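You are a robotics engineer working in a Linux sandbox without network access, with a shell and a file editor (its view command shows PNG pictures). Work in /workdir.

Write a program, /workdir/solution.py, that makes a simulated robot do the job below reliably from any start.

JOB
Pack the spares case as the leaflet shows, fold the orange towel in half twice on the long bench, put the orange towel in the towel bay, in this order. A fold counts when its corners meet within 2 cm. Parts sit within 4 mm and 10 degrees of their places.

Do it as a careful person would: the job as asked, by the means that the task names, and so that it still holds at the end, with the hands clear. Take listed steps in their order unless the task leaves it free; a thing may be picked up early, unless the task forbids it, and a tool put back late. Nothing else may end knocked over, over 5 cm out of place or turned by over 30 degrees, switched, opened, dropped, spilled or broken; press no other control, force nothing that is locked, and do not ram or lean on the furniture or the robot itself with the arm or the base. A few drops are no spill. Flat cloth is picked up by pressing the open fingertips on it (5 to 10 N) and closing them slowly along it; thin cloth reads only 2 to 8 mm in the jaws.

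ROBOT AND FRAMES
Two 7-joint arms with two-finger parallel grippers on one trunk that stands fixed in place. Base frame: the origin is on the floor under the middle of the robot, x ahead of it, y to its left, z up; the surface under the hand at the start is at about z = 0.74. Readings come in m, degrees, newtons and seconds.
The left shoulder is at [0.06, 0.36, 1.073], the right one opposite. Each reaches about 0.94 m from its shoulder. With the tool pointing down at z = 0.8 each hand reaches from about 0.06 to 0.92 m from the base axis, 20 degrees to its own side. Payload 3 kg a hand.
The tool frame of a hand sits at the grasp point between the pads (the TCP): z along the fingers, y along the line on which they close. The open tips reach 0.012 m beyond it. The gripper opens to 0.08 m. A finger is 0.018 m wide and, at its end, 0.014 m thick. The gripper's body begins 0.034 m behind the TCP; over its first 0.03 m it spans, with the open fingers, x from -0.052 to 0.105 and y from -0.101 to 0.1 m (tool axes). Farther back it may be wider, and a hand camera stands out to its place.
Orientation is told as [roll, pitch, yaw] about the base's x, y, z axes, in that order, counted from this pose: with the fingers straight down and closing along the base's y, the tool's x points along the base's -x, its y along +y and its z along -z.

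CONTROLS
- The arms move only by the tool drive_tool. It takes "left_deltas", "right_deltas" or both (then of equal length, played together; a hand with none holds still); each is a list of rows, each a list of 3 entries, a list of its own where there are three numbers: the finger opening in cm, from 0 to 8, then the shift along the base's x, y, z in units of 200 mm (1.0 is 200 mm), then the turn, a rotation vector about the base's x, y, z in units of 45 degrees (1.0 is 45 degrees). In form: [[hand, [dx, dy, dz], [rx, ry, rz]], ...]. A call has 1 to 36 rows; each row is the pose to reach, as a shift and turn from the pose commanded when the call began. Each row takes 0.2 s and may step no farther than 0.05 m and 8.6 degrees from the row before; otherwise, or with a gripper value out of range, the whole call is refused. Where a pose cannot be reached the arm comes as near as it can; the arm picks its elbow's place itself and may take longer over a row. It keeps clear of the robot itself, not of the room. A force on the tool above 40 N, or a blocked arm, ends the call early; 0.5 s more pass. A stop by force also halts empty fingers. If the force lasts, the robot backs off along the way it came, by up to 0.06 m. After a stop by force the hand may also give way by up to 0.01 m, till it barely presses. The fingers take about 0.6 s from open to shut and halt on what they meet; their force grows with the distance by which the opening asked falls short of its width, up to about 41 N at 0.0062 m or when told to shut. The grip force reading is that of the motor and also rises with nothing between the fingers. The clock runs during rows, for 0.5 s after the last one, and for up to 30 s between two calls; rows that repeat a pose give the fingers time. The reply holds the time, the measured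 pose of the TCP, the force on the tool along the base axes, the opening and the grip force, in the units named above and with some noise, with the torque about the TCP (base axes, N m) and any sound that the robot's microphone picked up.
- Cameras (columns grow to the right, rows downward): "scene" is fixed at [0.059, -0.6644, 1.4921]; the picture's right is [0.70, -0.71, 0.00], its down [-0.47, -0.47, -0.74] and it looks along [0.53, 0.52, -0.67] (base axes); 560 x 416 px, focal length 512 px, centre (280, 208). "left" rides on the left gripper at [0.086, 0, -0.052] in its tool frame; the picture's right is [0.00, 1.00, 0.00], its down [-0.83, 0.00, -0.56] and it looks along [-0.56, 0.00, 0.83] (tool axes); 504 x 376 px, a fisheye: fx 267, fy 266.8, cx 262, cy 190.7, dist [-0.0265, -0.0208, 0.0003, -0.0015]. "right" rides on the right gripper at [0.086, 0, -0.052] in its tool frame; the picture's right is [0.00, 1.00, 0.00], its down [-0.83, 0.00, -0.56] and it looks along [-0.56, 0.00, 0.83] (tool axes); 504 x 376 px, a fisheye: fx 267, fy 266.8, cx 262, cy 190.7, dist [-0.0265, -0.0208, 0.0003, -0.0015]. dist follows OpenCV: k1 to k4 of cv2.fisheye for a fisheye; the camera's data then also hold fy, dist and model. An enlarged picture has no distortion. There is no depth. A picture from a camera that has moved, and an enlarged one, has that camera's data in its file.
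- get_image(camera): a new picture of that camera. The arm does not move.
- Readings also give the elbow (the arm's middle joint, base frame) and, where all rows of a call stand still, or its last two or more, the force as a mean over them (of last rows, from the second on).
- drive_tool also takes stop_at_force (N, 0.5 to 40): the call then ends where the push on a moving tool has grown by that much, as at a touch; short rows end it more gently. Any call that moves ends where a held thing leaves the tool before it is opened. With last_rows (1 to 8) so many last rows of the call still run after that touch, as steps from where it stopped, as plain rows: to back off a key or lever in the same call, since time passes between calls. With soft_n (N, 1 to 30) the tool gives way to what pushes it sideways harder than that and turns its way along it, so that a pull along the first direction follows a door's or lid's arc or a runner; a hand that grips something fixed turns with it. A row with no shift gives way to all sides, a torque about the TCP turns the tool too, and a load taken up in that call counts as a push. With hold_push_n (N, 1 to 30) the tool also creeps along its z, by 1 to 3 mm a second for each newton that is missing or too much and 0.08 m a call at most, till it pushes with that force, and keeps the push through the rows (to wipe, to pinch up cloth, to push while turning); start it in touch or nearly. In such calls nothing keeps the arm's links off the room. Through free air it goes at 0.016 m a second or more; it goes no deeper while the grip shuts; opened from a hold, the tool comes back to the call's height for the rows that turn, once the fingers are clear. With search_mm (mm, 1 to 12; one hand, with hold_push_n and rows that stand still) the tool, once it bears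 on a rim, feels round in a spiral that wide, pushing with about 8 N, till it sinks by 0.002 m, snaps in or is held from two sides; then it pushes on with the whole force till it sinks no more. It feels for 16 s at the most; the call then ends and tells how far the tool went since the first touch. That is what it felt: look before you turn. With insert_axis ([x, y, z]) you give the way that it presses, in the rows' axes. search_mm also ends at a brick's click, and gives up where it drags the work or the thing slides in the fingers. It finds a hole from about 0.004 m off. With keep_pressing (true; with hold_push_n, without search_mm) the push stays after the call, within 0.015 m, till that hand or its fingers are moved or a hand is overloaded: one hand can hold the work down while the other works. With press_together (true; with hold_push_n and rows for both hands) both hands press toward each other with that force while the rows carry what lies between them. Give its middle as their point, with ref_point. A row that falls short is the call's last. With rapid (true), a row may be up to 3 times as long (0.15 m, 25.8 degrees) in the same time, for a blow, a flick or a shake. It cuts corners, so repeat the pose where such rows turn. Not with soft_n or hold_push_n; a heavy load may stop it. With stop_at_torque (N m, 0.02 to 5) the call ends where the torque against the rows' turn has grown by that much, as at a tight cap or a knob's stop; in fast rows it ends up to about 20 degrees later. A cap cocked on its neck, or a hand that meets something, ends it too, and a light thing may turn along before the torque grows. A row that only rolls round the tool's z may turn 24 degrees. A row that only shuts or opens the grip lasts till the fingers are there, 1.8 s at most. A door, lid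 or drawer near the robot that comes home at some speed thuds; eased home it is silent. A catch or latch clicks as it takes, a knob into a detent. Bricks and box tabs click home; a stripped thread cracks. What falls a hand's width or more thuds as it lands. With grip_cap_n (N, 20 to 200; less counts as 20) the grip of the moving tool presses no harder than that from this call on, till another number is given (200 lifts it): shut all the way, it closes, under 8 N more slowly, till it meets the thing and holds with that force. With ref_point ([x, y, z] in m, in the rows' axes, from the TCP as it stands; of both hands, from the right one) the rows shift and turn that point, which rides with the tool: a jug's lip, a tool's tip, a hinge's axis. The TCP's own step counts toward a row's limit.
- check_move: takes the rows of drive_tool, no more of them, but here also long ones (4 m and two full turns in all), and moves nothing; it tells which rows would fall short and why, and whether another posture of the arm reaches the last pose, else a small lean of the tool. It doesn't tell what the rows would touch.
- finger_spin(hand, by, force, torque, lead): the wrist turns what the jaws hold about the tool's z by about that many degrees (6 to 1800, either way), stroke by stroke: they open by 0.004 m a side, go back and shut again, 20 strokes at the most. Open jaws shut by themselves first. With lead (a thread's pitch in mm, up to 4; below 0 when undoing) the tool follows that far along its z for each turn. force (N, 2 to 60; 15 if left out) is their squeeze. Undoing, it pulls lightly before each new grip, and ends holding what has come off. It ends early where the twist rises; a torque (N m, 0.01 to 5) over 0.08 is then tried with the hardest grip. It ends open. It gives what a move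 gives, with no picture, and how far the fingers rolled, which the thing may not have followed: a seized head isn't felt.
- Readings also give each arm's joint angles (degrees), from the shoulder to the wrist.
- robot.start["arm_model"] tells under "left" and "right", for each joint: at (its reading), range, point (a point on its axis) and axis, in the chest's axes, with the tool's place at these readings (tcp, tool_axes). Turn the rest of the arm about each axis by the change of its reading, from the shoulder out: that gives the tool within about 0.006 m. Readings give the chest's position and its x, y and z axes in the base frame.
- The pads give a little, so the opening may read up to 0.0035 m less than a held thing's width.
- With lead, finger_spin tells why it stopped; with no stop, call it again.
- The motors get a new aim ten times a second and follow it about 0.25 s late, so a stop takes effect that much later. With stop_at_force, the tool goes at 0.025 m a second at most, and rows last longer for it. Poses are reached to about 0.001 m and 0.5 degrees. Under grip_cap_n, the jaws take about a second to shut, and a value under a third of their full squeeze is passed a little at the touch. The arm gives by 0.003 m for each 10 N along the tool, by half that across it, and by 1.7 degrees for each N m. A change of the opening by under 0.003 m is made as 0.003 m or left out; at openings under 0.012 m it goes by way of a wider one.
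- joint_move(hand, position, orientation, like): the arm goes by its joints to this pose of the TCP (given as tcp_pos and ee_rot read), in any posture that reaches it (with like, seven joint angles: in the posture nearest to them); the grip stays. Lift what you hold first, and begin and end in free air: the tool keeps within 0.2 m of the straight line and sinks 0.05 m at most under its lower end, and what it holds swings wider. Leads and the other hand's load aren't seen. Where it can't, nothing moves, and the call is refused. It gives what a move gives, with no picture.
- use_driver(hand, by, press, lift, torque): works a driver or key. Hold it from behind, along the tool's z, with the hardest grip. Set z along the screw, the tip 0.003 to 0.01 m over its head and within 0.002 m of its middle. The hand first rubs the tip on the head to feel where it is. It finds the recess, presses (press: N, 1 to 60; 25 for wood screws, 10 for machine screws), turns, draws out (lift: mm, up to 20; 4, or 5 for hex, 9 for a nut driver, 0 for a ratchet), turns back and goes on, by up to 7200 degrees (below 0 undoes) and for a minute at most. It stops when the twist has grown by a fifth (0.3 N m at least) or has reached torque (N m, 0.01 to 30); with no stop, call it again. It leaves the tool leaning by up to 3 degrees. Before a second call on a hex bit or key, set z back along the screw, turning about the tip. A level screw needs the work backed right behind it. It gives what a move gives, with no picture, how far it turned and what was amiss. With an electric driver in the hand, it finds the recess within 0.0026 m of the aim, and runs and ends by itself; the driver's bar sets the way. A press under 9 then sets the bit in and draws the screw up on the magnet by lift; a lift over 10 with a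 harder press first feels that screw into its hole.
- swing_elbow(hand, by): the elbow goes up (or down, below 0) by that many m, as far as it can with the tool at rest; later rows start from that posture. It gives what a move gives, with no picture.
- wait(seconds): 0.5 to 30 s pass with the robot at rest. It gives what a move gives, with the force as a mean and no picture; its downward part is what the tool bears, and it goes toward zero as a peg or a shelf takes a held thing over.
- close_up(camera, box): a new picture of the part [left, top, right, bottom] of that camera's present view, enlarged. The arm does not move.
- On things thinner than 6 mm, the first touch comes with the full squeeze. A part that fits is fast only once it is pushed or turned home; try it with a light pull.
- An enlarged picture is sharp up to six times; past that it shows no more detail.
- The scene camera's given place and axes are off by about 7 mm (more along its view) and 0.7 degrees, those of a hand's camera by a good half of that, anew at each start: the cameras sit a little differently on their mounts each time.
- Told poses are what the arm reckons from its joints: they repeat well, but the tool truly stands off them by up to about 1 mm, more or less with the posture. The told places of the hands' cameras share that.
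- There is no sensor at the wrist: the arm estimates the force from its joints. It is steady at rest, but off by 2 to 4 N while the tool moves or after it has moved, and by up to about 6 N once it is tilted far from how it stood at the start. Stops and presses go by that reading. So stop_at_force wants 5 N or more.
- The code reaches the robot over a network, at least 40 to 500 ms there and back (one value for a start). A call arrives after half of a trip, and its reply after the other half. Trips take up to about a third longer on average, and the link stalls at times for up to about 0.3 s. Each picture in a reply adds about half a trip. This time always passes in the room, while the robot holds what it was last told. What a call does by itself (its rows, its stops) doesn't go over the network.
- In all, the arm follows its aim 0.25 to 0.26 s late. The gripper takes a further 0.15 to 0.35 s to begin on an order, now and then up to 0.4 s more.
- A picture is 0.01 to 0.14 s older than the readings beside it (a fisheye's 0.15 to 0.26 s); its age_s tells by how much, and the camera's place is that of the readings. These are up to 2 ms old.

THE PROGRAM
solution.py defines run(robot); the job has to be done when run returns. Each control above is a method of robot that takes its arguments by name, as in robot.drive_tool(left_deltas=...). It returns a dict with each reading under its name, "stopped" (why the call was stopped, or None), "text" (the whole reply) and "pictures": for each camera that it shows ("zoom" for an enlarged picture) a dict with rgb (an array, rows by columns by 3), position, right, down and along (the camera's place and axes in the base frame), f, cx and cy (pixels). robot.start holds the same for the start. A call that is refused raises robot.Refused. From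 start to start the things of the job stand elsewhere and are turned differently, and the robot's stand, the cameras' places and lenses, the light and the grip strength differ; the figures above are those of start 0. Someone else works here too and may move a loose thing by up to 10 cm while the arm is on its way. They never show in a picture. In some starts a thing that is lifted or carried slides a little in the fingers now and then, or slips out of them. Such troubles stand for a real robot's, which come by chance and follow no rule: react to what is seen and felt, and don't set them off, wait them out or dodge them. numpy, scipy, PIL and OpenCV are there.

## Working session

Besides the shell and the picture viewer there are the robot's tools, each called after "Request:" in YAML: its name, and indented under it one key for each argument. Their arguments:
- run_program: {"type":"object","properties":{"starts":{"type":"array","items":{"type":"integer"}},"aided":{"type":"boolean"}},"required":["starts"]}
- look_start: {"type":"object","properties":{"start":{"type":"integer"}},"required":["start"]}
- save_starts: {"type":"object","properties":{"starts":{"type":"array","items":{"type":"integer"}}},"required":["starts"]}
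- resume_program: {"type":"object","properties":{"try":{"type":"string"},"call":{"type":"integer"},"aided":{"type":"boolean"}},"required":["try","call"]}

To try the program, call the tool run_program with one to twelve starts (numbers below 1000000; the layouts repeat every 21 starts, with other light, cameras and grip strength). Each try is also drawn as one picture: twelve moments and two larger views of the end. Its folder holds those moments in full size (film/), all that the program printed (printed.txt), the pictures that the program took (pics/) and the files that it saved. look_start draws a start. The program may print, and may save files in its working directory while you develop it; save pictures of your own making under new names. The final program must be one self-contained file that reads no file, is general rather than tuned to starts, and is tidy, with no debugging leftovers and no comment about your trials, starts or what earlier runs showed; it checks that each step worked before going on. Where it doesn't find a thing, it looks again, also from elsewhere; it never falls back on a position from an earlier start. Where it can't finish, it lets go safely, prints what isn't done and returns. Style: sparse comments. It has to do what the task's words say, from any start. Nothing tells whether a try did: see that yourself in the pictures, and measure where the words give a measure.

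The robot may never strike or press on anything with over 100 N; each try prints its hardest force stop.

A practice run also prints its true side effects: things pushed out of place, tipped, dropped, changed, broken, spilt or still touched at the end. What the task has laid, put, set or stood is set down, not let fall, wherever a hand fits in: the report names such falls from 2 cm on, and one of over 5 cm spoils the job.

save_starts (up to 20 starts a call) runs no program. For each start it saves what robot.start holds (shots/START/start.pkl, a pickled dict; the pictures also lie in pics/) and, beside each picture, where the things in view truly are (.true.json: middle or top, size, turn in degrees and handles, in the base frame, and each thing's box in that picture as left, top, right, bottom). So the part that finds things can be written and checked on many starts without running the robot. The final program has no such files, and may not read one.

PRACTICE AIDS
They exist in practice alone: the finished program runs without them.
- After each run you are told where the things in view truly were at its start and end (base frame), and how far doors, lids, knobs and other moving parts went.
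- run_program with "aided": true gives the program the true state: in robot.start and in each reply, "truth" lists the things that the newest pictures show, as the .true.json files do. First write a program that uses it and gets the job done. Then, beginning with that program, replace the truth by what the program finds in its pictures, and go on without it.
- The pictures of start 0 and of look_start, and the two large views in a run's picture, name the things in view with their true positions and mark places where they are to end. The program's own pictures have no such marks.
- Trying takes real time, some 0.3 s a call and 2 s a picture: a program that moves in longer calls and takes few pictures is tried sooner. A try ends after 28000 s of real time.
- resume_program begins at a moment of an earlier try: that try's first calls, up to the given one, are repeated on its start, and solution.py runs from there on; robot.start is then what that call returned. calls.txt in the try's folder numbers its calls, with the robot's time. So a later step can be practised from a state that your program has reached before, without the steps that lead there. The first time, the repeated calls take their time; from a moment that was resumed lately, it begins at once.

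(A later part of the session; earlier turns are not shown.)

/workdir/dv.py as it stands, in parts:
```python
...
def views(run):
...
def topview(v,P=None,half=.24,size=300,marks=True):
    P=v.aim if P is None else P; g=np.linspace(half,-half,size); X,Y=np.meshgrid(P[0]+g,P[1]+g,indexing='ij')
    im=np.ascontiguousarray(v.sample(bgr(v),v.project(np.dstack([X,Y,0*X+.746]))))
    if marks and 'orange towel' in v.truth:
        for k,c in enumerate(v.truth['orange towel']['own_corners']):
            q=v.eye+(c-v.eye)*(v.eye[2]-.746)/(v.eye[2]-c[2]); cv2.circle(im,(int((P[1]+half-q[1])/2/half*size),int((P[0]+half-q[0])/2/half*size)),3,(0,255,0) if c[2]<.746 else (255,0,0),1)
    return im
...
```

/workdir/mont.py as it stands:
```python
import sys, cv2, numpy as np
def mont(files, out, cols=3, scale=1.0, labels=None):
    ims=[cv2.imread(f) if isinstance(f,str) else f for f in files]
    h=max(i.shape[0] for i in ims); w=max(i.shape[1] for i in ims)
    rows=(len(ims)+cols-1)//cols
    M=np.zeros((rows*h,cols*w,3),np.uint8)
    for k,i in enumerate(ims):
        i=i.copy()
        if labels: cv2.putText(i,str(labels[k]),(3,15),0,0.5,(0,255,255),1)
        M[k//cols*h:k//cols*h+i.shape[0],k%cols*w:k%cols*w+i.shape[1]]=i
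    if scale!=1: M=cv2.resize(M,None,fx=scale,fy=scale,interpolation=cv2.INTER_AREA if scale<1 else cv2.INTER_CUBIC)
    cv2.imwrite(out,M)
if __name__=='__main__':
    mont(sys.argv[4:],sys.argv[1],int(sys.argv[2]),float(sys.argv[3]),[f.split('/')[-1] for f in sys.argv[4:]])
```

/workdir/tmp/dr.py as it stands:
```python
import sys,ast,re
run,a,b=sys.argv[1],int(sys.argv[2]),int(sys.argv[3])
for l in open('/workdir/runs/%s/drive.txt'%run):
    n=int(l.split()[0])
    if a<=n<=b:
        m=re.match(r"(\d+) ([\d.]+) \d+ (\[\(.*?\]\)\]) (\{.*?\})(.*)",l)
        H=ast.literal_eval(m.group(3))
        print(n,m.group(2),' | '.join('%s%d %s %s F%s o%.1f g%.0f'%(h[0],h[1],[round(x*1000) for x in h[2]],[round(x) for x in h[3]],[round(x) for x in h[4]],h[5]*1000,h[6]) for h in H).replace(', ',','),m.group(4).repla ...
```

Request:
resume_program:
  try: "042_start9"
  call: 109
  aided: true

```text
start 9: the program ran to its end; ended at 415 s after 69 calls; force stops 0; side effects: none; picture: runs/100_start9/film.png
truly, at the start (base frame, m): yellow spares case middle [0.558, -0.391, 0.755], turned 151.0 degrees; green grease pot middle [0.566, 0.243, 0.764], turned -78.0 degrees; orange seal pot middle [0.381, 0.262, 0.768], turned 109.0 degrees; blue line spool middle [0.468, 0.208, 0.758], turned 162.0 degrees; teal defog bottle middle [0.602, 0.368, 0.782], turned -58.0 degrees; marker beacon middle [0.501, 0.358, 0.779], turned -4.0 degrees; black valve stopper middle [0.367, 0.369, 0.763], turned -6.0 degrees; brass valve insert middle [0.429, 0.359, 0.76], turned 31.0 degrees; pink mouthpiece middle [0.636, 0.189, 0.751], turned -3.0 degrees; purple torch battery middle [0.614, 0.323, 0.78], turned -50.0 degrees; inflator nipple middle [0.319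, 0.325, 0.748], turned 18.0 degrees; orange towel middle [0.592, 0.026, 0.762], its own corners [[0.563, -0.016, 0.743], [0.512, 0.073, 0.743], [0.547, 0.085, 0.785], [0.673, -0.084, 0.743]], 29% lying open; long bench top [0.699, -0.54, 0.74], turned -90.0 degrees; towel bay top [0.519, -0.463, 0.745], turned 151.0 degrees; spares board middle [0.498, 0.3, 0.748], turned -90.0 degrees
truly, at the end (base frame, m): yellow spares case middle [0.558, -0.391, 0.755], turned 151.0 degrees; green grease pot middle [0.566, 0.243, 0.764], turned -78.0 degrees; orange seal pot middle [0.381, 0.262, 0.768], turned 109.0 degrees; blue line spool middle [0.468, 0.208, 0.758], turned 162.0 degrees; teal defog bottle middle [0.602, 0.368, 0.782], turned -58.0 degrees; marker beacon middle [0.501, 0.358, 0.779], turned -4.0 degrees; black valve stopper middle [0.367, 0.369, 0.763], turned -6.0 degrees; brass valve insert middle [0.429, 0.359, 0.76], turned 31.0 degrees; pink mouthpiece middle [0.636, 0.189, 0.751], turned -3.0 degrees; purple torch battery middle [0.614, 0.323, 0.78], turned -50.0 degrees; inflator nipple middle [0.319, 0.325, 0.748], turned 18.0 degrees; orange towel middle [0.441, -0.043, 0.757], its own corners [[0.419, 0.016, 0.761], [0.586, -0.012, 0.747], [0.403, 0.024, 0.779], [0.428, 0.021, 0.765]], 29% lying open; long bench top [0.699, -0.54, 0.74], turned -90.0 degrees; towel bay top [0.519, -0.463, 0.745], turned 151.0 degrees; spares board middle [0.498, 0.3, 0.748], turned -90.0 degrees
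```

```bash
cd /workdir && grep -v unwind runs/100_start9/log.txt | cut -c1-200; python3 tmp/dr.py 100_start9 25 70 | cut -c1-170
```

```text
[15] HOME (array([ 0.54 , -0.004,  0.74 ]), np.float64(90.0))
[22] LOOK 1 t=284 [0.606 0.006] sides [274 277 269 275] stray 5 TRUE d [267 270 272 277 382 386] z [6 4 5 5]
[22]   plan cost 0.87 way -180 end 91
[22]   FLAT sil-true [[1, -2], [1, 0]]
[28]   lift True [('l', [0.718, 0.114], 0.0046), ('r', [0.719, -0.102], 0.0043)]
[39] LOOK 2 t=327 [0.54  0.008] sides [280 134 279 137] stray 10 TRUE d [ 13  17 262 270 275 283] z [ 8  5  3 12]
[43]   STRIP est [[10, -10], [15, -1]] gap 14.2 TRUE [[8, -15], [13, -1]] A moved [[2, -2], [-1, 1]] err [[-4, -2], [-2, 2], [2, -2], [-1, -2]]
[48]   lift True [('l', [0.534, -0.106], 0.0084)]
[59] LOOK 4 t=380 [0.54  0.083] sides [150 141 133 135] stray 9 TRUE d [ 8 10 15 17 19 26] z [ 8  5 24  9]
[61]   STACK est [[19, -10], [9, 0], [3, 1]] gap 21.4 21.4 TRUE [[8, -15], [23, -13], [6, -5]] gap 26.4 A'-aim [1, 5] A moved [-2, 4]
[61]   spread_by_edge False
[66]   lift True [('l', [0.496, 0.108], 0.0127)]
[66]   lay to [ 0.537 -0.01 ] 90 sense -1 span 0.00
[69]   spread_by_tip None
[69] FOLD FAILED t=415
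[69] END towel TRUE d [ 10  18  25 161 169 187] z [21  7 39 25] t 415.1 real 744.8697805404663
26 296.1 l7 [717,114,770] [-3,0,-90] F[-2,0,1] o49.7 g0 | r7 [719,-102,770] [3,0,90] F[0,-1,1] o49.4 g0 {}   
27 301.1 l16 [699,114,754] [-8,0,-90] F[2,-1,7] o6.2 g17 | r16 [700,-103,754] [8,0,90] F[3,0,7] o4.3 g33 {hold_push_n: 8}   
28 303.0 l3 [671,114,775] [-3,0,-90] F[0,-1,0] o4.6 g33 | r3 [673,-103,776] [4,0,90] F[1,-2,0] o4.3 g33 {}   
29 305.3 l7 [519,120,777] [30,0,-90] F[-1,-2,0] o4.3 g33 | r7 [522,-89,777] [-30,0,90] F[1,1,0] o3.5 g33 {}   
30 307.4 l7 [500,121,786] [30,0,-90] F[-2,-2,-1] o50.0 g0 | r7 [504,-90,786] [-30,0,90] F[2,-2,-3] o50.5 g0 {}   
31 308.6 l2 [500,120,856] [30,0,-90] F[-1,-1,0] o50.0 g0 | r2 [504,-90,856] [-30,0,90] F[0,-2,-1] o50.5 g0 {}   
32 312.9 l13 [401,629,1050] [0,0,0] F[0,-1,0] o50.0 g0 {}   
34 321.0 r7 [494,-57,1021] [-9,12,84] F[-1,-1,-2] o79.9 g0 {}   
36 324.3 r11 [464,8,1022] [-7,12,25] F[0,-1,2] o79.9 g0 {}   
38 326.7 r6 [560,14,1003] [1,29,30] F[1,0,1] o79.9 g0 {}   
40 330.9 r9 [519,125,908] [0,34,-14] F[-1,-1,0] o79.9 g0 {}   
42 333.9 r9 [519,-135,908] [0,34,-15] F[-1,0,-2] o79.9 g0 {}   
44 338.5 r13 [400,-630,1050] [0,0,0] F[0,-1,0] o79.9 g0 {}   
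46 349.9 l21 [534,-107,770] [9,-22,-3] F[-1,-2,0] o59.9 g0 {}   
47 355.2 l18 [537,-83,759] [20,-21,-7] F[-3,-5,10] o8.9 g33 {hold_push_n: 12}   
48 356.7 l4 [537,-68,781] [9,-21,-3] F[0,-1,2] o8.4 g33 {}   
49 359.0 l7 [534,108,784] [-32,-19,12] F[0,-1,0] o7.8 g31 {}   
50 361.1 l7 [534,128,794] [-32,-19,12] F[-1,0,-1] o49.7 g0 {}   
51 362.4 l2 [533,128,865] [-32,-19,11] F[-1,0,0] o49.7 g0 {}   
52 365.8 l13 [400,629,1050] [0,0,0] F[-1,0,1] o49.7 g0 {}   
54 374.6 r17 [522,4,972] [4,8,63] F[0,1,-1] o79.9 g0 {}   
56 377.3 r8 [469,66,972] [-6,8,25] F[-2,-1,-2] o79.9 g0 {}   
58 380.1 r8 [566,60,947] [5,30,4] F[0,-1,-1] o79.9 g0 {}   
60 383.7 r7 [524,130,920] [0,34,-30] F[-1,0,-1] o79.9 g0 {}   
62 388.9 r18 [400,-630,1050] [0,0,0] F[0,0,-2] o79.9 g0 {}   
63 393.0 l15 [495,108,808] [0,0,1] F[0,-1,1] o41.6 g0 {}   
64 395.9 l5 [496,108,768] [0,0,1] F[0,0,5] o41.6 g0 {stop_at_force: 6}  stopped in row 4 (left hand): the force on the tool changed
65 400.9 l12 [496,108,767] [0,0,1] F[1,0,8] o12.7 g30 {hold_push_n: 7}   
66 402.3 l3 [496,108,789] [0,0,1] F[0,-1,-1] o12.7 g30 {}   
67 410.1 l34 [388,-13,772] [0,0,-90] F[-5,-1,20] o10.0 g20 {}   
68 413.6 l6 [386,-13,776] [0,0,-90] F[-2,-1,2] o44.8 g0 {}   
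69 415.1 l3 [390,-10,888] [0,0,-90] F[0,-1,-1] o44.8 g0 {}   
```

```bash
cd /workdir && awk '{printf "%s:%s/%s ", $1,$2,$3}' runs/100_start9/drive.txt; echo; cat > tmp/c4.py <<'EOF'
import sys; sys.path.insert(0,'/workdir')
from dv import *
ims=[];labs=[]
for a in sys.argv[1:]:
    for v in views(a):
        if v.by=='corner_tips':
            ims.append(topview(v,v.aim,.06,330)); labs.append('%s %d'%(a,v.n))
mont(ims,'/workdir/tmp/o.png',4,1,labs)
EOF
python3 tmp/c4.py 100_start9
```

```text
4:257.8/477 7:260.6/482 10:263.3/487 13:266.2/492 16:275.9/508 17:278.8/511 19:281.2/514 21:284.5/519 23:290.8/527 26:296.1/532 27:301.1/546 28:303.0/555 29:305.3/566 30:307.4/572 31:308.6/575 32:312.9/579 34:321.0/588 36:324.3/592 38:326.7/595 40:330.9/601 42:333.9/604 44:338.5/609 46:349.9/619 47:355.2/632 48:356.7/635 49:359.0/641 50:361.1/646 51:362.4/648 52:365.8/652 54:374.6/659 56:377.3/663 58:380.1/666 60:383.7/672 62:388.9/678 63:393.0/681 64:395.9/686 65:400.9/701 66:402.3/707 67:410.1/734 68:413.6/743 69:415.1/745 
```

View /workdir/tmp/o.png

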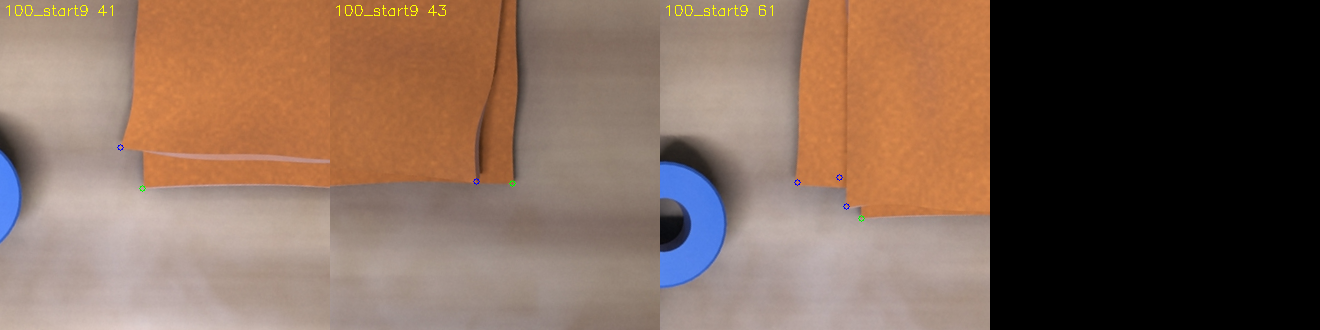

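```bash
cd /workdir && wc -l src/*.py && cat src/70_towel.py
```

```text
   448 src/00_core.py
    87 src/10_edges.py
    40 src/12_colours.py
    57 src/15_calibrate.py
   205 src/20_shapes.py
    73 src/30_site.py
   195 src/35_survey.py
   271 src/40_finding.py
   249 src/50_planning.py
   335 src/55_packing.py
   207 src/60_cloth.py
   538 src/70_towel.py
    50 src/90_job.py
  2755 total
# ---------------------------------------------------------------- handling the towel

class Nip(NamedTuple):
    """How an edge is gathered into the jaws, and how far beyond them it falls when they open."""
    opening: float
    inset: float
    roll: float
    dip: float
    press: float
    least: float
    lead: float
    height: float
    throw: float

    def arc(self, edge, goal, way, R, roll):
        """Tool poses: open on the edge, shut, seven on the way over, and open again."""
        t = np.linspace(0, 1, 7)[:, None]
        spot = at(edge + self.inset * way, BENCH + 0.018)
        shut = spot + (self.opening / 2 - 0.005) * way
        start, end = shut + self.lead * way + 0.027 * UP, at(goal - self.throw * way, BENCH + self.height)
        over = start + (0.3 - 0.3 * np.cos(np.pi * t) + 0.4 * t) * (end - start) + 0.062 * np.sin(np.pi * t) * UP
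        rolls = np.r_[self.roll, self.roll + self.dip, np.linspace(self.roll, roll, 7), roll]
        return (np.r_[[spot, shut], over, [end + 0.019 * way + 0.0105 * UP]],
                turn(np.radians(rolls)[:, None] * np.cross(UP, way)) @ R)


ONE_LAYER = Nip(opening=0.05, inset=0.022, roll=-3, dip=-5, press=8, least=0.002, lead=0.025, height=0.036, throw=0.049)
TWO_LAYERS = Nip(opening=0.06, inset=0.025, roll=-8, dip=-11, press=12, least=0.0055, lead=0.012, height=0.044, throw=0.0345)


class Towel:
    """Spreads the towel, folds it twice and stows it.

    In the second fold the outer layer has the longer way round, by LAG. The first fold is made askew by about
    half of that, so that the four tips end up as close together as they can.
    """
    LAG, SKEW = 0.022, 0.01
    # How the top tip drifts as it falls in the second fold, and how the lowest creeps while the towel is carried.
    DRIFT, CREEP = np.array([0, -0.004]), np.array([0.004, -0.002])
    # How far back and how high the hands go to lay the towel. A step back on landing keeps the held hem from tucking under.
    TRAIL = (0.295, 0.265), (0.245, 0.2), (0.18, 0.167), (0.018, 0.042), (0.03, 0.022), (0, 0.021)

    def __init__(self, rig, site):
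        self.rig, self.site, self.place = rig, site, site.towel.mean(0)
        self.obstacles = site.obstacles()
        # Spots where the jaws got no hold since the towel was last lifted, and spots that a hand did not get to.
        self.missed, self.barred = [], []
        # The ways to the open end and to the open side of the folded towel, and to the hem that it was last laid by.
        self.ways, self.hem = None, -site.bench.axes[:, 1]
        self.home, self.line = self.find_home()

    def look(self, layers=1):
        rig, reach = self.rig, {1: 0.24, 2: 0.2, 4: 0.15}[layers]
        for _ in range(3):
            middle, plans = at(self.place, BENCH), []
            for hand in SIDE:
                yaw = heading(middle - SHOULDER[hand])
                eyes = middle + np.array([[-0.13, -0.07, 0], [-0.13, 0.07, 0], [-0.03, 0, 0]]) @ spin(yaw).T
                eyes[:, 2] += 0.13 + 1.1 * reach
                plans.append((max(viewpoint(hand, eye, middle, yaw)[1] for eye in eyes) + 0.05 * SIDE[hand], hand, eyes))
            _, hand, eyes = min(plans, key=lambda plan: plan[0])
            rig.park(OTHER[hand])
            views = []
            for eye in eyes:
                rig.face(hand, eye, middle)
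                views.append(rig.look(hand, middle, reach))
            cloth = Cloth(views, middle, 0.7 * layers * LAYER)
            self.place = cloth.centre
            if cloth.whole:
                break
            reach = 0.27
        return cloth

    def cost(self, hand, p, R, opening):
        """For stacks of poses: the strain, or more than 1 where the hand would touch something."""
        gap = hand_gaps(p, R, opening, self.obstacles).min(1)
        return np.maximum(strain(hand, p, R), 1 + (0.006 - gap) / 0.02)

    def pinch_pose(self, hand, spot, yaws, width, pitches=(0, -8, 8, 16)):
        """The easiest way to set a hand on a spot, with its cost."""
        options = list(itertools.product(yaws, pitches))
        R = np.array([tool(*option) for option in options])
        p = at(spot, BENCH + LAYER) - TIP * R[..., 2]
        cost = np.maximum(self.cost(hand, p, R, width), 1.5 + self.site.bench.distance(spot) / 0.02)
        best = np.argmin(np.maximum(cost, 0.5) + [0.006 * abs(pitch - pitches[0]) for _, pitch in options])
        return (p[best], R[best]), cost[best]

    def pinch_poses(self, holds, width):
        """Poses for two hands at (spot, direction to the other hand) and whether the hands swap them, or None."""
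        swap = 1 if holds[0][0][1] > holds[1][0][1] else -1
        chord = swap * (holds[0][0] - holds[1][0])
        pitches = (0, -8, 8, 16) if norm(chord) > 0.15 else (-8, -15)
        found = [self.pinch_pose(hand, spot, [heading(way)], width, pitches)
                 for hand, (spot, way) in zip(SIDE, holds[::swap])]
        poses, costs = zip(*found)
        if max(costs) < 0.9 and arms_apart(*poses) > 0.045 and abs(heading(chord) - 90) < 56 and norm(chord) > 0.12:
            return dict(zip(SIDE, poses)), swap
        return None

    def approach(self, poses, width, *heights):
        """Bring open hands down over their poses; whether they got there."""
        rig = self.rig
        rig.park(*[hand for hand in SIDE if hand not in poses])
        if len(poses) > 1:
            rig.gather(poses, width)
        stops = {hand: [rig.over(hand), (at(p, SAFE), eased(hand, at(p, SAFE), R))] + [(p + z * UP, R) for z in heights]
                 for hand, (p, R) in poses.items()}
        stopped = rig.move_both(stops, width)
        if stopped:
            self.barred += [p for p, _ in poses.values()]
            rig.park(*poses)
        return not stopped

    def shut_on(self, rows, press):
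        """Play rows that shut the jaws while they press; where a jolt ends them early, go on from there."""
        rig = self.rig
        for _ in range(4):
            if not rig.drive(rows, hold_push_n=press):
                return
            done = min(sum(g > rig.opening(hand) + 0.002 for _, _, g in rows[hand]) for hand in rows)
            rows = {hand: [(at(p, rig.pose(hand)[0][2]), R, min(g, rig.opening(hand)))
                           for p, R, g in poses[done:done + 1] * 3 + poses[done:]] for hand, poses in rows.items()}

    def lift(self, poses, width, least, by):
        """Lift the shut hands a little; unless each holds enough cloth, put it down again. Whether they hold it."""
        rig = self.rig
        starts = {hand: (rig.pose(hand)[0], R) for hand, (_, R) in poses.items()}
        rig.move_both({hand: [(p + by, R)] for hand, (p, R) in starts.items()}, grip=0, rest=2)
        empty = [hand for hand in poses if rig.opening(hand) < least]
        if empty:
            self.missed += [poses[hand][0] for hand in empty]
            rig.move_both({hand: [(p + LAYER * UP, R)] for hand, (p, R) in starts.items()})
            self.release(poses, width)
        else:
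            self.missed = []
        return not empty

    def pinch(self, poses, width, thickness, press=7, least=0.002):
        """Press the fingertips on the cloth, close them along it and lift; whether every hand holds it."""
        rig = self.rig
        if not self.approach(poses, width, thickness + 0.015):
            return False
        for hand, (p, R) in poses.items():
            for _ in range(3):
                rig.move(hand, (p - 0.015 * UP, R), stop_at_force=6, pace=0.3)
                if rig.pose(hand)[0][2] < p[2] + thickness:
                    break
        openings = np.r_[[width] * 3, np.arange(width, 0.016, -0.006), [0] * 4]
        self.shut_on({hand: [(*rig.pose(hand), g) for g in openings] for hand in poses}, press)
        return self.lift(poses, width, least, 0.025 * UP)

    def release(self, hands, width):
        rig = self.rig
        rig.set_grip(hands, list(np.linspace(0.012, width, 4)) + [width] * 2)
        rig.move_both({hand: [rig.over(hand)] for hand in hands})

    def unpinch(self, hands, way, width, press):
        """Open the jaws on the cloth with the rear fingers at rest, so that the front ones draw the ridge flat."""
        rig = self.rig
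        shut = max(rig.opening(hand) for hand in hands) + 0.003
        openings = np.r_[[0] * 3, np.arange(width, shut + 0.004, -0.006)[::-1], width, width]
        shifts = np.maximum(np.r_[0, openings[:-1]] - shut, 0) / 2
        rig.drive({hand: [(rig.pose(hand)[0] + shift * way, rig.pose(hand)[1], g) for shift, g in zip(shifts, openings)]
                   for hand in hands}, hold_push_n=press)
        rig.move_both({hand: [rig.over(hand)] for hand in hands})

    def hold_poses(self, middle, line, span):
        """Both hands on a line, with their cameras outward."""
        poses = {}
        for hand, side in SIDE.items():
            p = middle + side * span / 2 * bearing(line)
            poses[hand] = p, eased(hand, p, tool(line + 90 + 90 * side, -10 * (span < 0.15)))
        return poses

    def lay_end(self, sense, span, width, length, run, hands=SIDE):
        """Where the hands end, and the heading of their line, to lay a cloth of this size near its folding place."""
        spots, options = self.site.spots(), []
        shape = np.array([[x, y, 0] for x in np.linspace(0.015 - length - run, 0.04, 7)
                          for y in np.linspace(-width / 2, width / 2, 7)])
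        slack = np.clip(0.015 - shape[:, 0] - length, 0, None) * 0.6
        for line in self.line + np.array([0, -12, 12]):
            way, load, apart = bearing(line - 90 * sense), 0, 1
            room = (self.site.room(spots[:, None] + shape @ spin(heading(way)).T) + slack).min(1)
            for back, rise, leans in ((0, 0.02, [0]), (length + run, length, [-12, 0, 20])):
                poses = {hand: (spots + rise * UP + SIDE[hand] * span / 2 * bearing(line) - back * way,
                                tool(line + 90 + 90 * SIDE[hand])) for hand in hands}
                for hand, (p, R) in poses.items():
                    load = np.maximum(load, np.min([strain(hand, p, leaning(hand, p, R, by)) for by in leans], axis=0))
                if span > 0.16:
                    apart = np.minimum(apart, arms_apart(*poses.values()))
            astray = norm(spots - (length / 2 - 0.028) * way - self.home) + 0.002 * abs(line - self.line)
            score = (np.minimum(room, 0.01) - 0.3 * np.maximum(load - 0.8, 0) - 25 * np.maximum(0.06 - apart, 0) ** 2
                     - 0.25 * astray)
            for i in np.argsort(-score)[:30]:
                poses = self.hold_poses(spots[i] + 0.022 * UP, line, span)
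                cost = max(self.cost(hand, poses[hand][0][None], poses[hand][1][None], 0.04)[0] for hand in hands)
                options.append((score[i] - (cost > 1), spots[i], line))
        return max(options, key=lambda option: option[0])[1:]

    def lay(self, sense, span):
        """Lift the cloth between both hands and draw it out on the bench, sideways to their line."""
        rig, drop, run = self.rig, 0.245, 0.05
        end, line = self.lay_end(sense, span, EDGE, drop, run)
        left, right = (rig.pose(hand)[0] for hand in SIDE)
        middle, line0, span0 = (left + right) / 2, heading(left - right), norm(left - right)
        way, top = bearing(line - 90 * sense), BENCH + drop + 0.045

        def through(stops, **options):
            poses = [self.hold_poses(*stop) for stop in stops]
            return rig.move_both({hand: [pose[hand] for pose in poses] for hand in SIDE}, **options)

        start, lifted = at(end - (drop + run) * way, top), at(middle, BENCH + 0.205)
        stops = [(at(lifted + t * (start - lifted), top), line0 + t * (line - line0), span0) for t in np.linspace(0.2, 1, 5)]
        if not through([(lifted, line0, span0)] + stops, rest=2) and span > span0 + 0.004:
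            through([(start, line, max(span - 0.015, span0)), (start, line, span)], stop_at_force=9, pace=0.4)
        holding = [hand for hand in SIDE if rig.opening(hand) > 0.0015]
        if len(holding) < 2:
            self.place = middle
            rig.park(*[hand for hand in SIDE if hand not in holding])
            for hand in holding:
                self.trail(hand)
            return
        span = norm(rig.pose("left")[0] - rig.pose("right")[0])
        stops = [(at(end - back * way, BENCH + height), line, span) for back, height in self.TRAIL]
        if through(stops, rest=2) and through(stops[-3:]):
            rig.move_both({hand: [(at(rig.pose(hand)[0], BENCH + 0.022), rig.pose(hand)[1])] for hand in SIDE},
                          stop_at_force=8)
        self.unpinch(SIDE, way, 0.044, 5)
        self.place, self.hem = end - 0.095 * way, way

    def trail(self, hand):
        """Lift the cloth with one hand and draw it out on the bench."""
        rig = self.rig
        end, line = self.lay_end(-1, 0, 0.2, 0.35, 0, [hand])
        way, yaw = bearing(line + 90), min(line, line - 180, key=lambda yaw: abs(wrap(yaw + 45 * SIDE[hand])))
        stops = [at(end - back * way, BENCH + height) for back, height in
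                 ((0.2, 0.39), (0.35, 0.38), (0.29, 0.28), (0.14, 0.12), (-0.02, 0.045), (0, 0.024))]
        stops = [(p, eased(hand, p, tool(yaw))) for p in stops]
        p, R = rig.over(hand, BENCH + 0.33 if self.site.case.distance(rig.pose(hand)[0]) < 0 else SAFE)
        if rig.move(hand, (p, eased(hand, p, R)), *stops, rest=2) and rig.opening(hand) > 0.0015:
            rig.move(hand, *stops[-3:], stop_at_force=10)
        self.place = at(rig.pose(hand)[0], BENCH) - 0.17 * way * (rig.opening(hand) > 0.0015)
        self.release([hand], 0.045)

    # Spreading

    def edge_holds(self, cloth):
        """Pairs of spots on one edge of the towel, most promising first, with the length of cloth between them."""
        plans = []
        for a, b in itertools.permutations([corner for corner in cloth.corners if corner.score > 0.12], 2):
            chord = b.point - a.point
            if 0.13 < norm(chord) < EDGE + 0.025:
                skew = max(angle(a.ways[0], chord), angle(b.ways[1], -chord))
                promise = np.sqrt(a.score * b.score) * (0.6 + norm(chord) / EDGE) / (1 + (skew / 50) ** 2)
                plans.append((promise, [a.hold(0), b.hold(1)], EDGE - 2 * INSET))
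        for corner, k in itertools.product(cloth.corners, (0, 1)):
            length = min(corner.lengths[k], EDGE)
            if length > 0.135:
                end = corner.point + (length - 0.02) * corner.ways[k]
                end = cloth.outline[norm(cloth.outline - end).argmin()]
                along = unit(end - corner.point)
< truncated lines 277-300 >
...      """Hang the towel from one point and draw it out, which bares the corner farthest from there."""
        holds = [(corner.score, *corner.hold(k)) for corner in cloth.corners if corner.score > 0.1 for k in (0, 1)]
        for point in cloth.outline[::15]:
            inward = unit(cloth.centre - point)
            holds.append((0, point + 0.036 * inward, spin(45 * len(self.missed)) @ inward))
        options = []
        for (score, spot, way), hand in itertools.product(holds, SIDE):
            pose, cost = self.pinch_pose(hand, spot, heading(way) + np.array([0, 180]), 0.042)
            worth = score + 3 * norm(spot - cloth.centre) - max(cost, 0.5) - 5 * (cost > 0.9) - 0.5 * self.misses(spot)
            options.append((worth, hand, pose))
        worth, hand, pose = max(options, key=lambda option: option[0])
        if worth < -3:
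            raise Trouble("the towel lies out of reach")
        if self.pinch({hand: pose}, 0.042, max(cloth.read(cloth.height, pose[0]), 0) + 0.012):
            self.trail(hand)

    def draw_out(self, cloth, corners=None):
        """One step toward a flat towel; by the corners of its top layer, if these are known."""
        cloth.corners = corners or cloth.corners
        if not self.spread_by_edge(cloth):
            self.spread_by_tip(cloth)

    def spread(self):
        """Returns the plan of the folds, once the towel lies flat where there is room for them."""
        for _ in range(16):
            cloth = self.look()
            corners = cloth.square()
            if corners is not None and self.site.room(corners).min() > -0.01:
                cost, plan = self.plan_folds(corners, cloth.outline)
                if cost < 1.1:
                    return plan
            self.draw_out(cloth)
        raise Trouble("the towel does not come to lie flat")

    # Folding

    def best_arc(self, hand, nip, edge, goal, way, cameras):
        """The cost and the poses of the easiest way for a hand to turn an edge over."""
        options = list(itertools.product(cameras, (0, -11, -22), (30, 22)))
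        p, R = map(np.array, zip(*[nip.arc(edge, goal, way, tool(heading(-camera), pitch), roll)
                                   for camera, pitch, roll in options]))
        # A straight wrist can bend on a little the other way.
        load = np.minimum(strain(hand, p, R), strain(hand, p, leaning(hand, p, R, -20)) - 0.05).max(1)
        low = [0, 1, 2, -2, -1]
        gap = [hand_gaps(ps[low], Rs[low], nip.opening, self.obstacles).min() for ps, Rs in zip(p, R)]
        cost = np.maximum(load, 1 + (0.005 - np.array(gap)) / 0.03) + 0.1 * max(self.misses(p[0, 0]) - 2, 0)
        rank = np.maximum(cost, 0.6) + [0.004 * -pitch + 0.02 * (30 - roll) for _, pitch, roll in options]
        best = np.argmin(rank + (cost > 1))
        return max(cost[best], min(rank[best], 1)), (p[best], R[best])

    def first_fold(self, tips, goals, open_end, outline):
        """The cost and the arcs of laying an edge on the opposite one; both are given from left to right."""
        way = unit((goals - tips).sum(0))
        left, costs, arcs = np.cross(UP, way) * np.sign(way[0]), [], {}
        for (hand, side), tip, goal in zip(SIDE.items(), tips, goals):
            inset = -0.03 * side * left
            cost, arcs[hand] = self.best_arc(hand, ONE_LAYER, onto(outline, tip + inset, way),
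                                             goal + inset + self.SKEW * open_end, way, [side * left])
            costs.append(cost)
        return max(*costs, 1.09 - arms_apart(*arcs.values()).min() / 0.15), arcs

    def second_fold(self, tip, goal, open_side, outline):
        """The cost and the arc of turning one end of the strip over, so that its lower tip lands on a goal."""
        way = unit(goal - tip)
        inset = -0.06 * np.cross(UP, way) * np.sign(np.cross(UP, way) @ open_side)
        plans = [(*self.best_arc(hand, TWO_LAYERS, onto(outline, tip + inset, way), goal + inset, way, [inset, -inset]), hand)
                 for hand in SIDE]
        cost, arc, hand = min(plans, key=lambda plan: plan[0])
        return cost, {hand: arc}

    def plan_folds(self, corners, outline):
        """The cost of the best way to fold the flat towel; its first arcs and the tips that these lay the edge on."""
        plans = []
        for k in range(4):
            goals, tips = np.roll(corners, k, axis=0)[[[0, 1], [3, 2]]]
            if goals[0, 1] < goals[1, 1]:
                goals, tips = goals[::-1], tips[::-1]
            if abs(heading(goals[0] - goals[1]) - 90) < 56:
                # The hem that the towel was laid by may be wavy, and then it falls too far.
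                wavy = 0.04 * (angle(tips[0] - goals[0], self.hem) < 45)
                for stay, move in (goals, goals[::-1]):
                    first, arcs = self.first_fold(tips, goals, unit(stay - move), outline)
                    second, _ = self.second_fold(move, stay, goals[0] - tips[0], outline)
                    plans.append((max(first, second, 0.8) + 0.05 * min(first, second) + wavy, (arcs, np.array([stay, move]))))
        return min(plans, key=lambda plan: plan[0], default=(np.inf, None))

    def find_home(self):
        """The best place for the flat towel, and the heading of its edges from right to left."""
        def effort(option, errors):
            cost, spot, line = option
            squares = [Slab(spot + error, line, [EDGE / 2] * 2) for error in errors]
            return 0.6 * cost + np.mean([self.plan_folds(square.corners(BENCH)[[0, 2, 6, 4]], square.border(BENCH))[0]
                                         for square in squares])

        spots, options = self.site.spots(0.012), []
        for line in wrap(self.site.bench.yaw + np.array([180, 170, 190, 160, 200])):
            room = self.site.room(spots[:, None] + Slab([0, 0], line, [EDGE / 2] * 2).border(0, 0.03)).min(1)
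            cost = 12 * np.maximum(0.035 - room, 0) + 3 * np.abs(spots[:, 0] - 0.54) + 0.005 * abs(line - 90)
            options += [(cost[i], spots[i], line) for i in np.argsort(cost + 0.5 * np.abs(spots[:, 1]))[:40:4]]
        options = sorted(options, key=lambda option: option[0])[:24]
        options = sorted(options, key=lambda option: effort(option, np.zeros((1, 3))))[:6]
        return min(options, key=lambda option: effort(option, offsets(0.008, 2)))[1:]

    def turn_over(self, nip, arcs):
        """Gather an edge into the jaws, carry it over and let it fall forward; whether the jaws got hold of it."""
        rig = self.rig
        poses = {hand: (p[0], R[0]) for hand, (p, R) in arcs.items()}
        if not self.approach(poses, nip.opening, 0.03, 0.012):
            return False
        # The hands follow as they close, so that the inner fingers stay where they are.
        openings = np.r_[[nip.opening] * 6, np.arange(nip.opening, 0.016, -0.006), [0] * 4]
        shares = np.minimum((nip.opening - np.r_[nip.opening, openings[:-1]]) / (nip.opening - 0.01), 1)
        self.shut_on({hand: [(p[0] + 0.006 * UP + t * (p[1] - p[0]),
                              turn(min(1.25 * t, 1) ** 1.5 * turn_between(R[0], R[1])) @ R[0], g)
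                             for t, g in zip(shares, openings)] for hand, (p, R) in arcs.items()}, nip.press)
        if not self.lift(poses, nip.opening, nip.least, np.mean([p[2] - p[1] for p, _ in arcs.values()], axis=0)):
            return False
        rig.move_both({hand: list(zip(p[3:-1], R[3:-1])) for hand, (p, R) in arcs.items()}, rest=1)
        openings = np.r_[np.linspace(0.014, 0.05, 5), 0.05, 0.05]
        shares = np.r_[0, (openings[:-1] - 0.008) / 0.042]
        rig.drive({hand: [(p[-2] + t * (p[-1] - p[-2]), R[-1], g) for t, g in zip(shares, openings)]
                   for hand, (p, R) in arcs.items()})
        rig.move_both({hand: [(p[-1] + 0.07 * UP, R[-1])] for hand, (p, R) in arcs.items()})
        return True

    # The tips, from the lowest in the folded towel to the topmost, are reckoned along its two ways.

    def corner_tips(self, cloth, ways, level):
        """Look straight down on a corner of the folded towel; returns its top tip and the outline there."""
        hand = cloth.views[0].hand
        spot = at(cloth.outline[(cloth.outline @ ways.sum(0)).argmax()] - 0.005 * ways.sum(0), BENCH + level)
        self.rig.face(hand, spot + 0.25 * UP, spot)
        return cloth.tips(self.rig.look(hand, spot, 0.08), ways, level)

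    def top_corner(self, tip, sign=1):
        ways = self.ways * [[-sign], [-1]]
        return Corner(tip @ self.ways + 0.004 * ways.sum(0), ways)

    def strip_tips(self, cloth, lower):
        """Where the strip's four tips lie, given where the lower ones were; they count where they are hidden."""
        ends = []
        for tip, sign in zip(lower, ([1, 1], [-1, 1])):
            top, rim = self.corner_tips(cloth, self.ways * np.c_[sign], 1.5 * LAYER)
            outer, bare = rim.max(0), rim[rim[:, 0] > top[0] + 0.005]
            tip = np.where(outer - top > 0.004, outer, np.minimum(tip * sign, outer))
            if outer[0] > top[0] + 0.009:
                tip[1] = bare[:, 1].max()
            ends.append(np.array([tip, top]) * sign)
        return np.r_[ends[0], ends[1][::-1]]

    def folded(self, strip):
        """Where the tips of the strip are to lie after the second fold."""
        apart = (strip[2] - strip[3]) * [-1, 1] + [self.LAG, 0]
        middle = (strip[0] + self.CREEP / 2 + strip[1]) / 2
        return np.array([strip[0], strip[1], middle + apart / 2, middle - apart / 2])

    def stack_tips(self, cloth, tips, fixed, level):
        """Where the folded towel's tips lie, given how they should; the lowest few are taken to be in their places."""
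        top, rim = self.corner_tips(cloth, self.ways, level + 3.5 * LAYER)
        outer = rim.max(0)
        tips = np.r_[tips[:fixed], tips[fixed:] - tips[3] + top]
        for k, beyond in enumerate(outer - tips.max(0)):
            if beyond < 0:
                tips[:3, k] += beyond
            else:
                tips[tips[:3, k].argmax(), k] += beyond * (outer[k] - top[k] > 0.004)
        return tips

    def gap(self, tips, creep=1):
        """The widest gap between the tips, now or after the lowest has crept."""
        tips = np.r_[tips, [tips[0] + creep * self.CREEP]]
        return max(norm(tips[:4] - tips[:4, None]).max(), norm(tips[1:] - tips[1:, None]).max())

    def fold_twice(self, tolerance):
        """Returns the picture of the folded towel and its tips, or None if the folds did not come off."""
        arcs, lower = self.spread()
        open_end = unit(lower[0] - lower[1])
        self.ways = np.array([open_end, np.cross(UP, open_end) * np.sign(np.cross(UP, open_end) @ (lower[0] - self.place))])
        if not self.turn_over(ONE_LAYER, arcs):
            self.home, self.line = self.find_home()
            return None
        self.place = lower.mean(0) - EDGE / 4 * self.ways[1]
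        for _ in range(3):
            cloth = self.look(2)
            strip = self.strip_tips(cloth, lower @ self.ways.T)
            tips = self.folded(strip)
            if not cloth.oblong(EDGE / 2, EDGE) or self.gap(tips) > tolerance:
                self.draw_out(cloth, [self.top_corner(strip[1]), self.top_corner(strip[2], -1)])
                return None
            tip, goal = np.array([strip[3], tips[3] - self.DRIFT]) @ self.ways + BENCH * UP
            cost, arcs = self.second_fold(tip, goal, self.ways[1], cloth.outline)
            if cost < 1.15 and self.turn_over(TWO_LAYERS, arcs):
                break
        self.place = lower[0] - EDGE / 4 * self.ways.sum(0)
        cloth = self.look(4)
        tips = self.stack_tips(cloth, tips, 2, 0)
        if not cloth.oblong(EDGE / 2, EDGE / 2) or self.gap(tips) > tolerance:
            self.draw_out(cloth, [self.top_corner(tips[3])])
            return None
        return cloth, tips

    # Stowing

    def stow(self, corners):
        """Hang the folded towel from near its spine and trail it into the bay; whether the jaws got hold of it.

        Both fingers must press on all four layers, away from the stiff folded edges, or the lowest slips out.
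        """
        rig, case, (back, open_side), plans = self.rig, self.site.case, self.ways, []
        spine, bay = corners[np.argsort(corners @ back)[:2]].mean(0), case.world(BAY)
        spots = spine + np.array([[0.057, 0.021], [0.068, 0.008]]) @ self.ways
        aside = 0.016 * open_side @ np.cross(UP, back)
        trail = np.array([[x, aside, z] for x, z in
                          ((0.1, 0.16), (0.095, 0.118), (0.07, 0.088), (0.04, 0.068), (0.01, 0.053), (-0.01, 0.045))])
        for hand, side, pitch in itertools.product(SIDE, (90, -90), range(-32, 33, 8)):
            grabs = [self.pinch_pose(hand, spot, [heading(back) + side], 0.08, [pitch]) for spot in spots]
            pose, cost = grabs[int(grabs[0][1] > 1.1)]
            for yaw, roll in itertools.product(case.yaw + np.array([0, 90, 180, 270]), range(-24, 25, 12)):
                R = turn(np.radians(roll) * bearing(yaw + 90)) @ tool(yaw + side, pitch)
                path = bay + trail @ spin(yaw).T
                load = max(cost, self.cost(hand, path, np.tile(R, (len(path), 1, 1)), 0.08).max(), 0.6)
                effort = abs(pitch) / 150 + abs(roll) / 60 + rows_needed(hand, pose, (path[0], R)) / 400
                if load < 1.15:
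                    plans.append((load + effort + (load > 0.95), hand, pose, [(p, R) for p in path], yaw))
        if not plans:
            raise Trouble("there is no room to take the folded towel")
        _, hand, pose, stops, yaw = min(plans, key=lambda plan: plan[0])
        if not self.pinch({hand: pose}, 0.08, 5 * LAYER, 10, 0.012):
            return False
        lifted = [(at(pose[0] + ahead * back, BENCH + height), pose[1])
                  for ahead, height in ((0.03, 0.065), (0.06, 0.12), (0.06, 0.2))]
        rig.go({hand: [*lifted, (at(stops[0][0], BENCH + 0.2), stops[0][1]), stops[0]]}, pace=0.8, rest=2)
        rig.move(hand, *stops[1:], pace=0.6)
        self.release([hand], 0.08)
        self.place, self.ways = bay, self.ways @ spin(yaw - heading(back)).T
        return True

    def in_bay(self, cloth):
        return (np.abs(self.site.case.local(cloth.outline) - BAY)[:, :2] < [0.096, 0.092]).all()

    def put_away(self, cloth, tips, tolerance):
        """Whether the folded towel has come to lie in its bay, still folded."""
        self.obstacles = self.site.obstacles()
        for _ in range(4):
            if self.stow(cloth.quad()[0]):
                tips[0] += self.CREEP
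            cloth = self.look(4)
            tips = self.stack_tips(cloth, tips, 0, (FLOOR - BENCH) * self.in_bay(cloth))
            if not cloth.oblong(EDGE / 2, EDGE / 2) or self.gap(tips, 0) > tolerance:
                self.draw_out(cloth, [self.top_corner(tips[3])])
                return False
            if self.in_bay(cloth):
                return True
        return False
```

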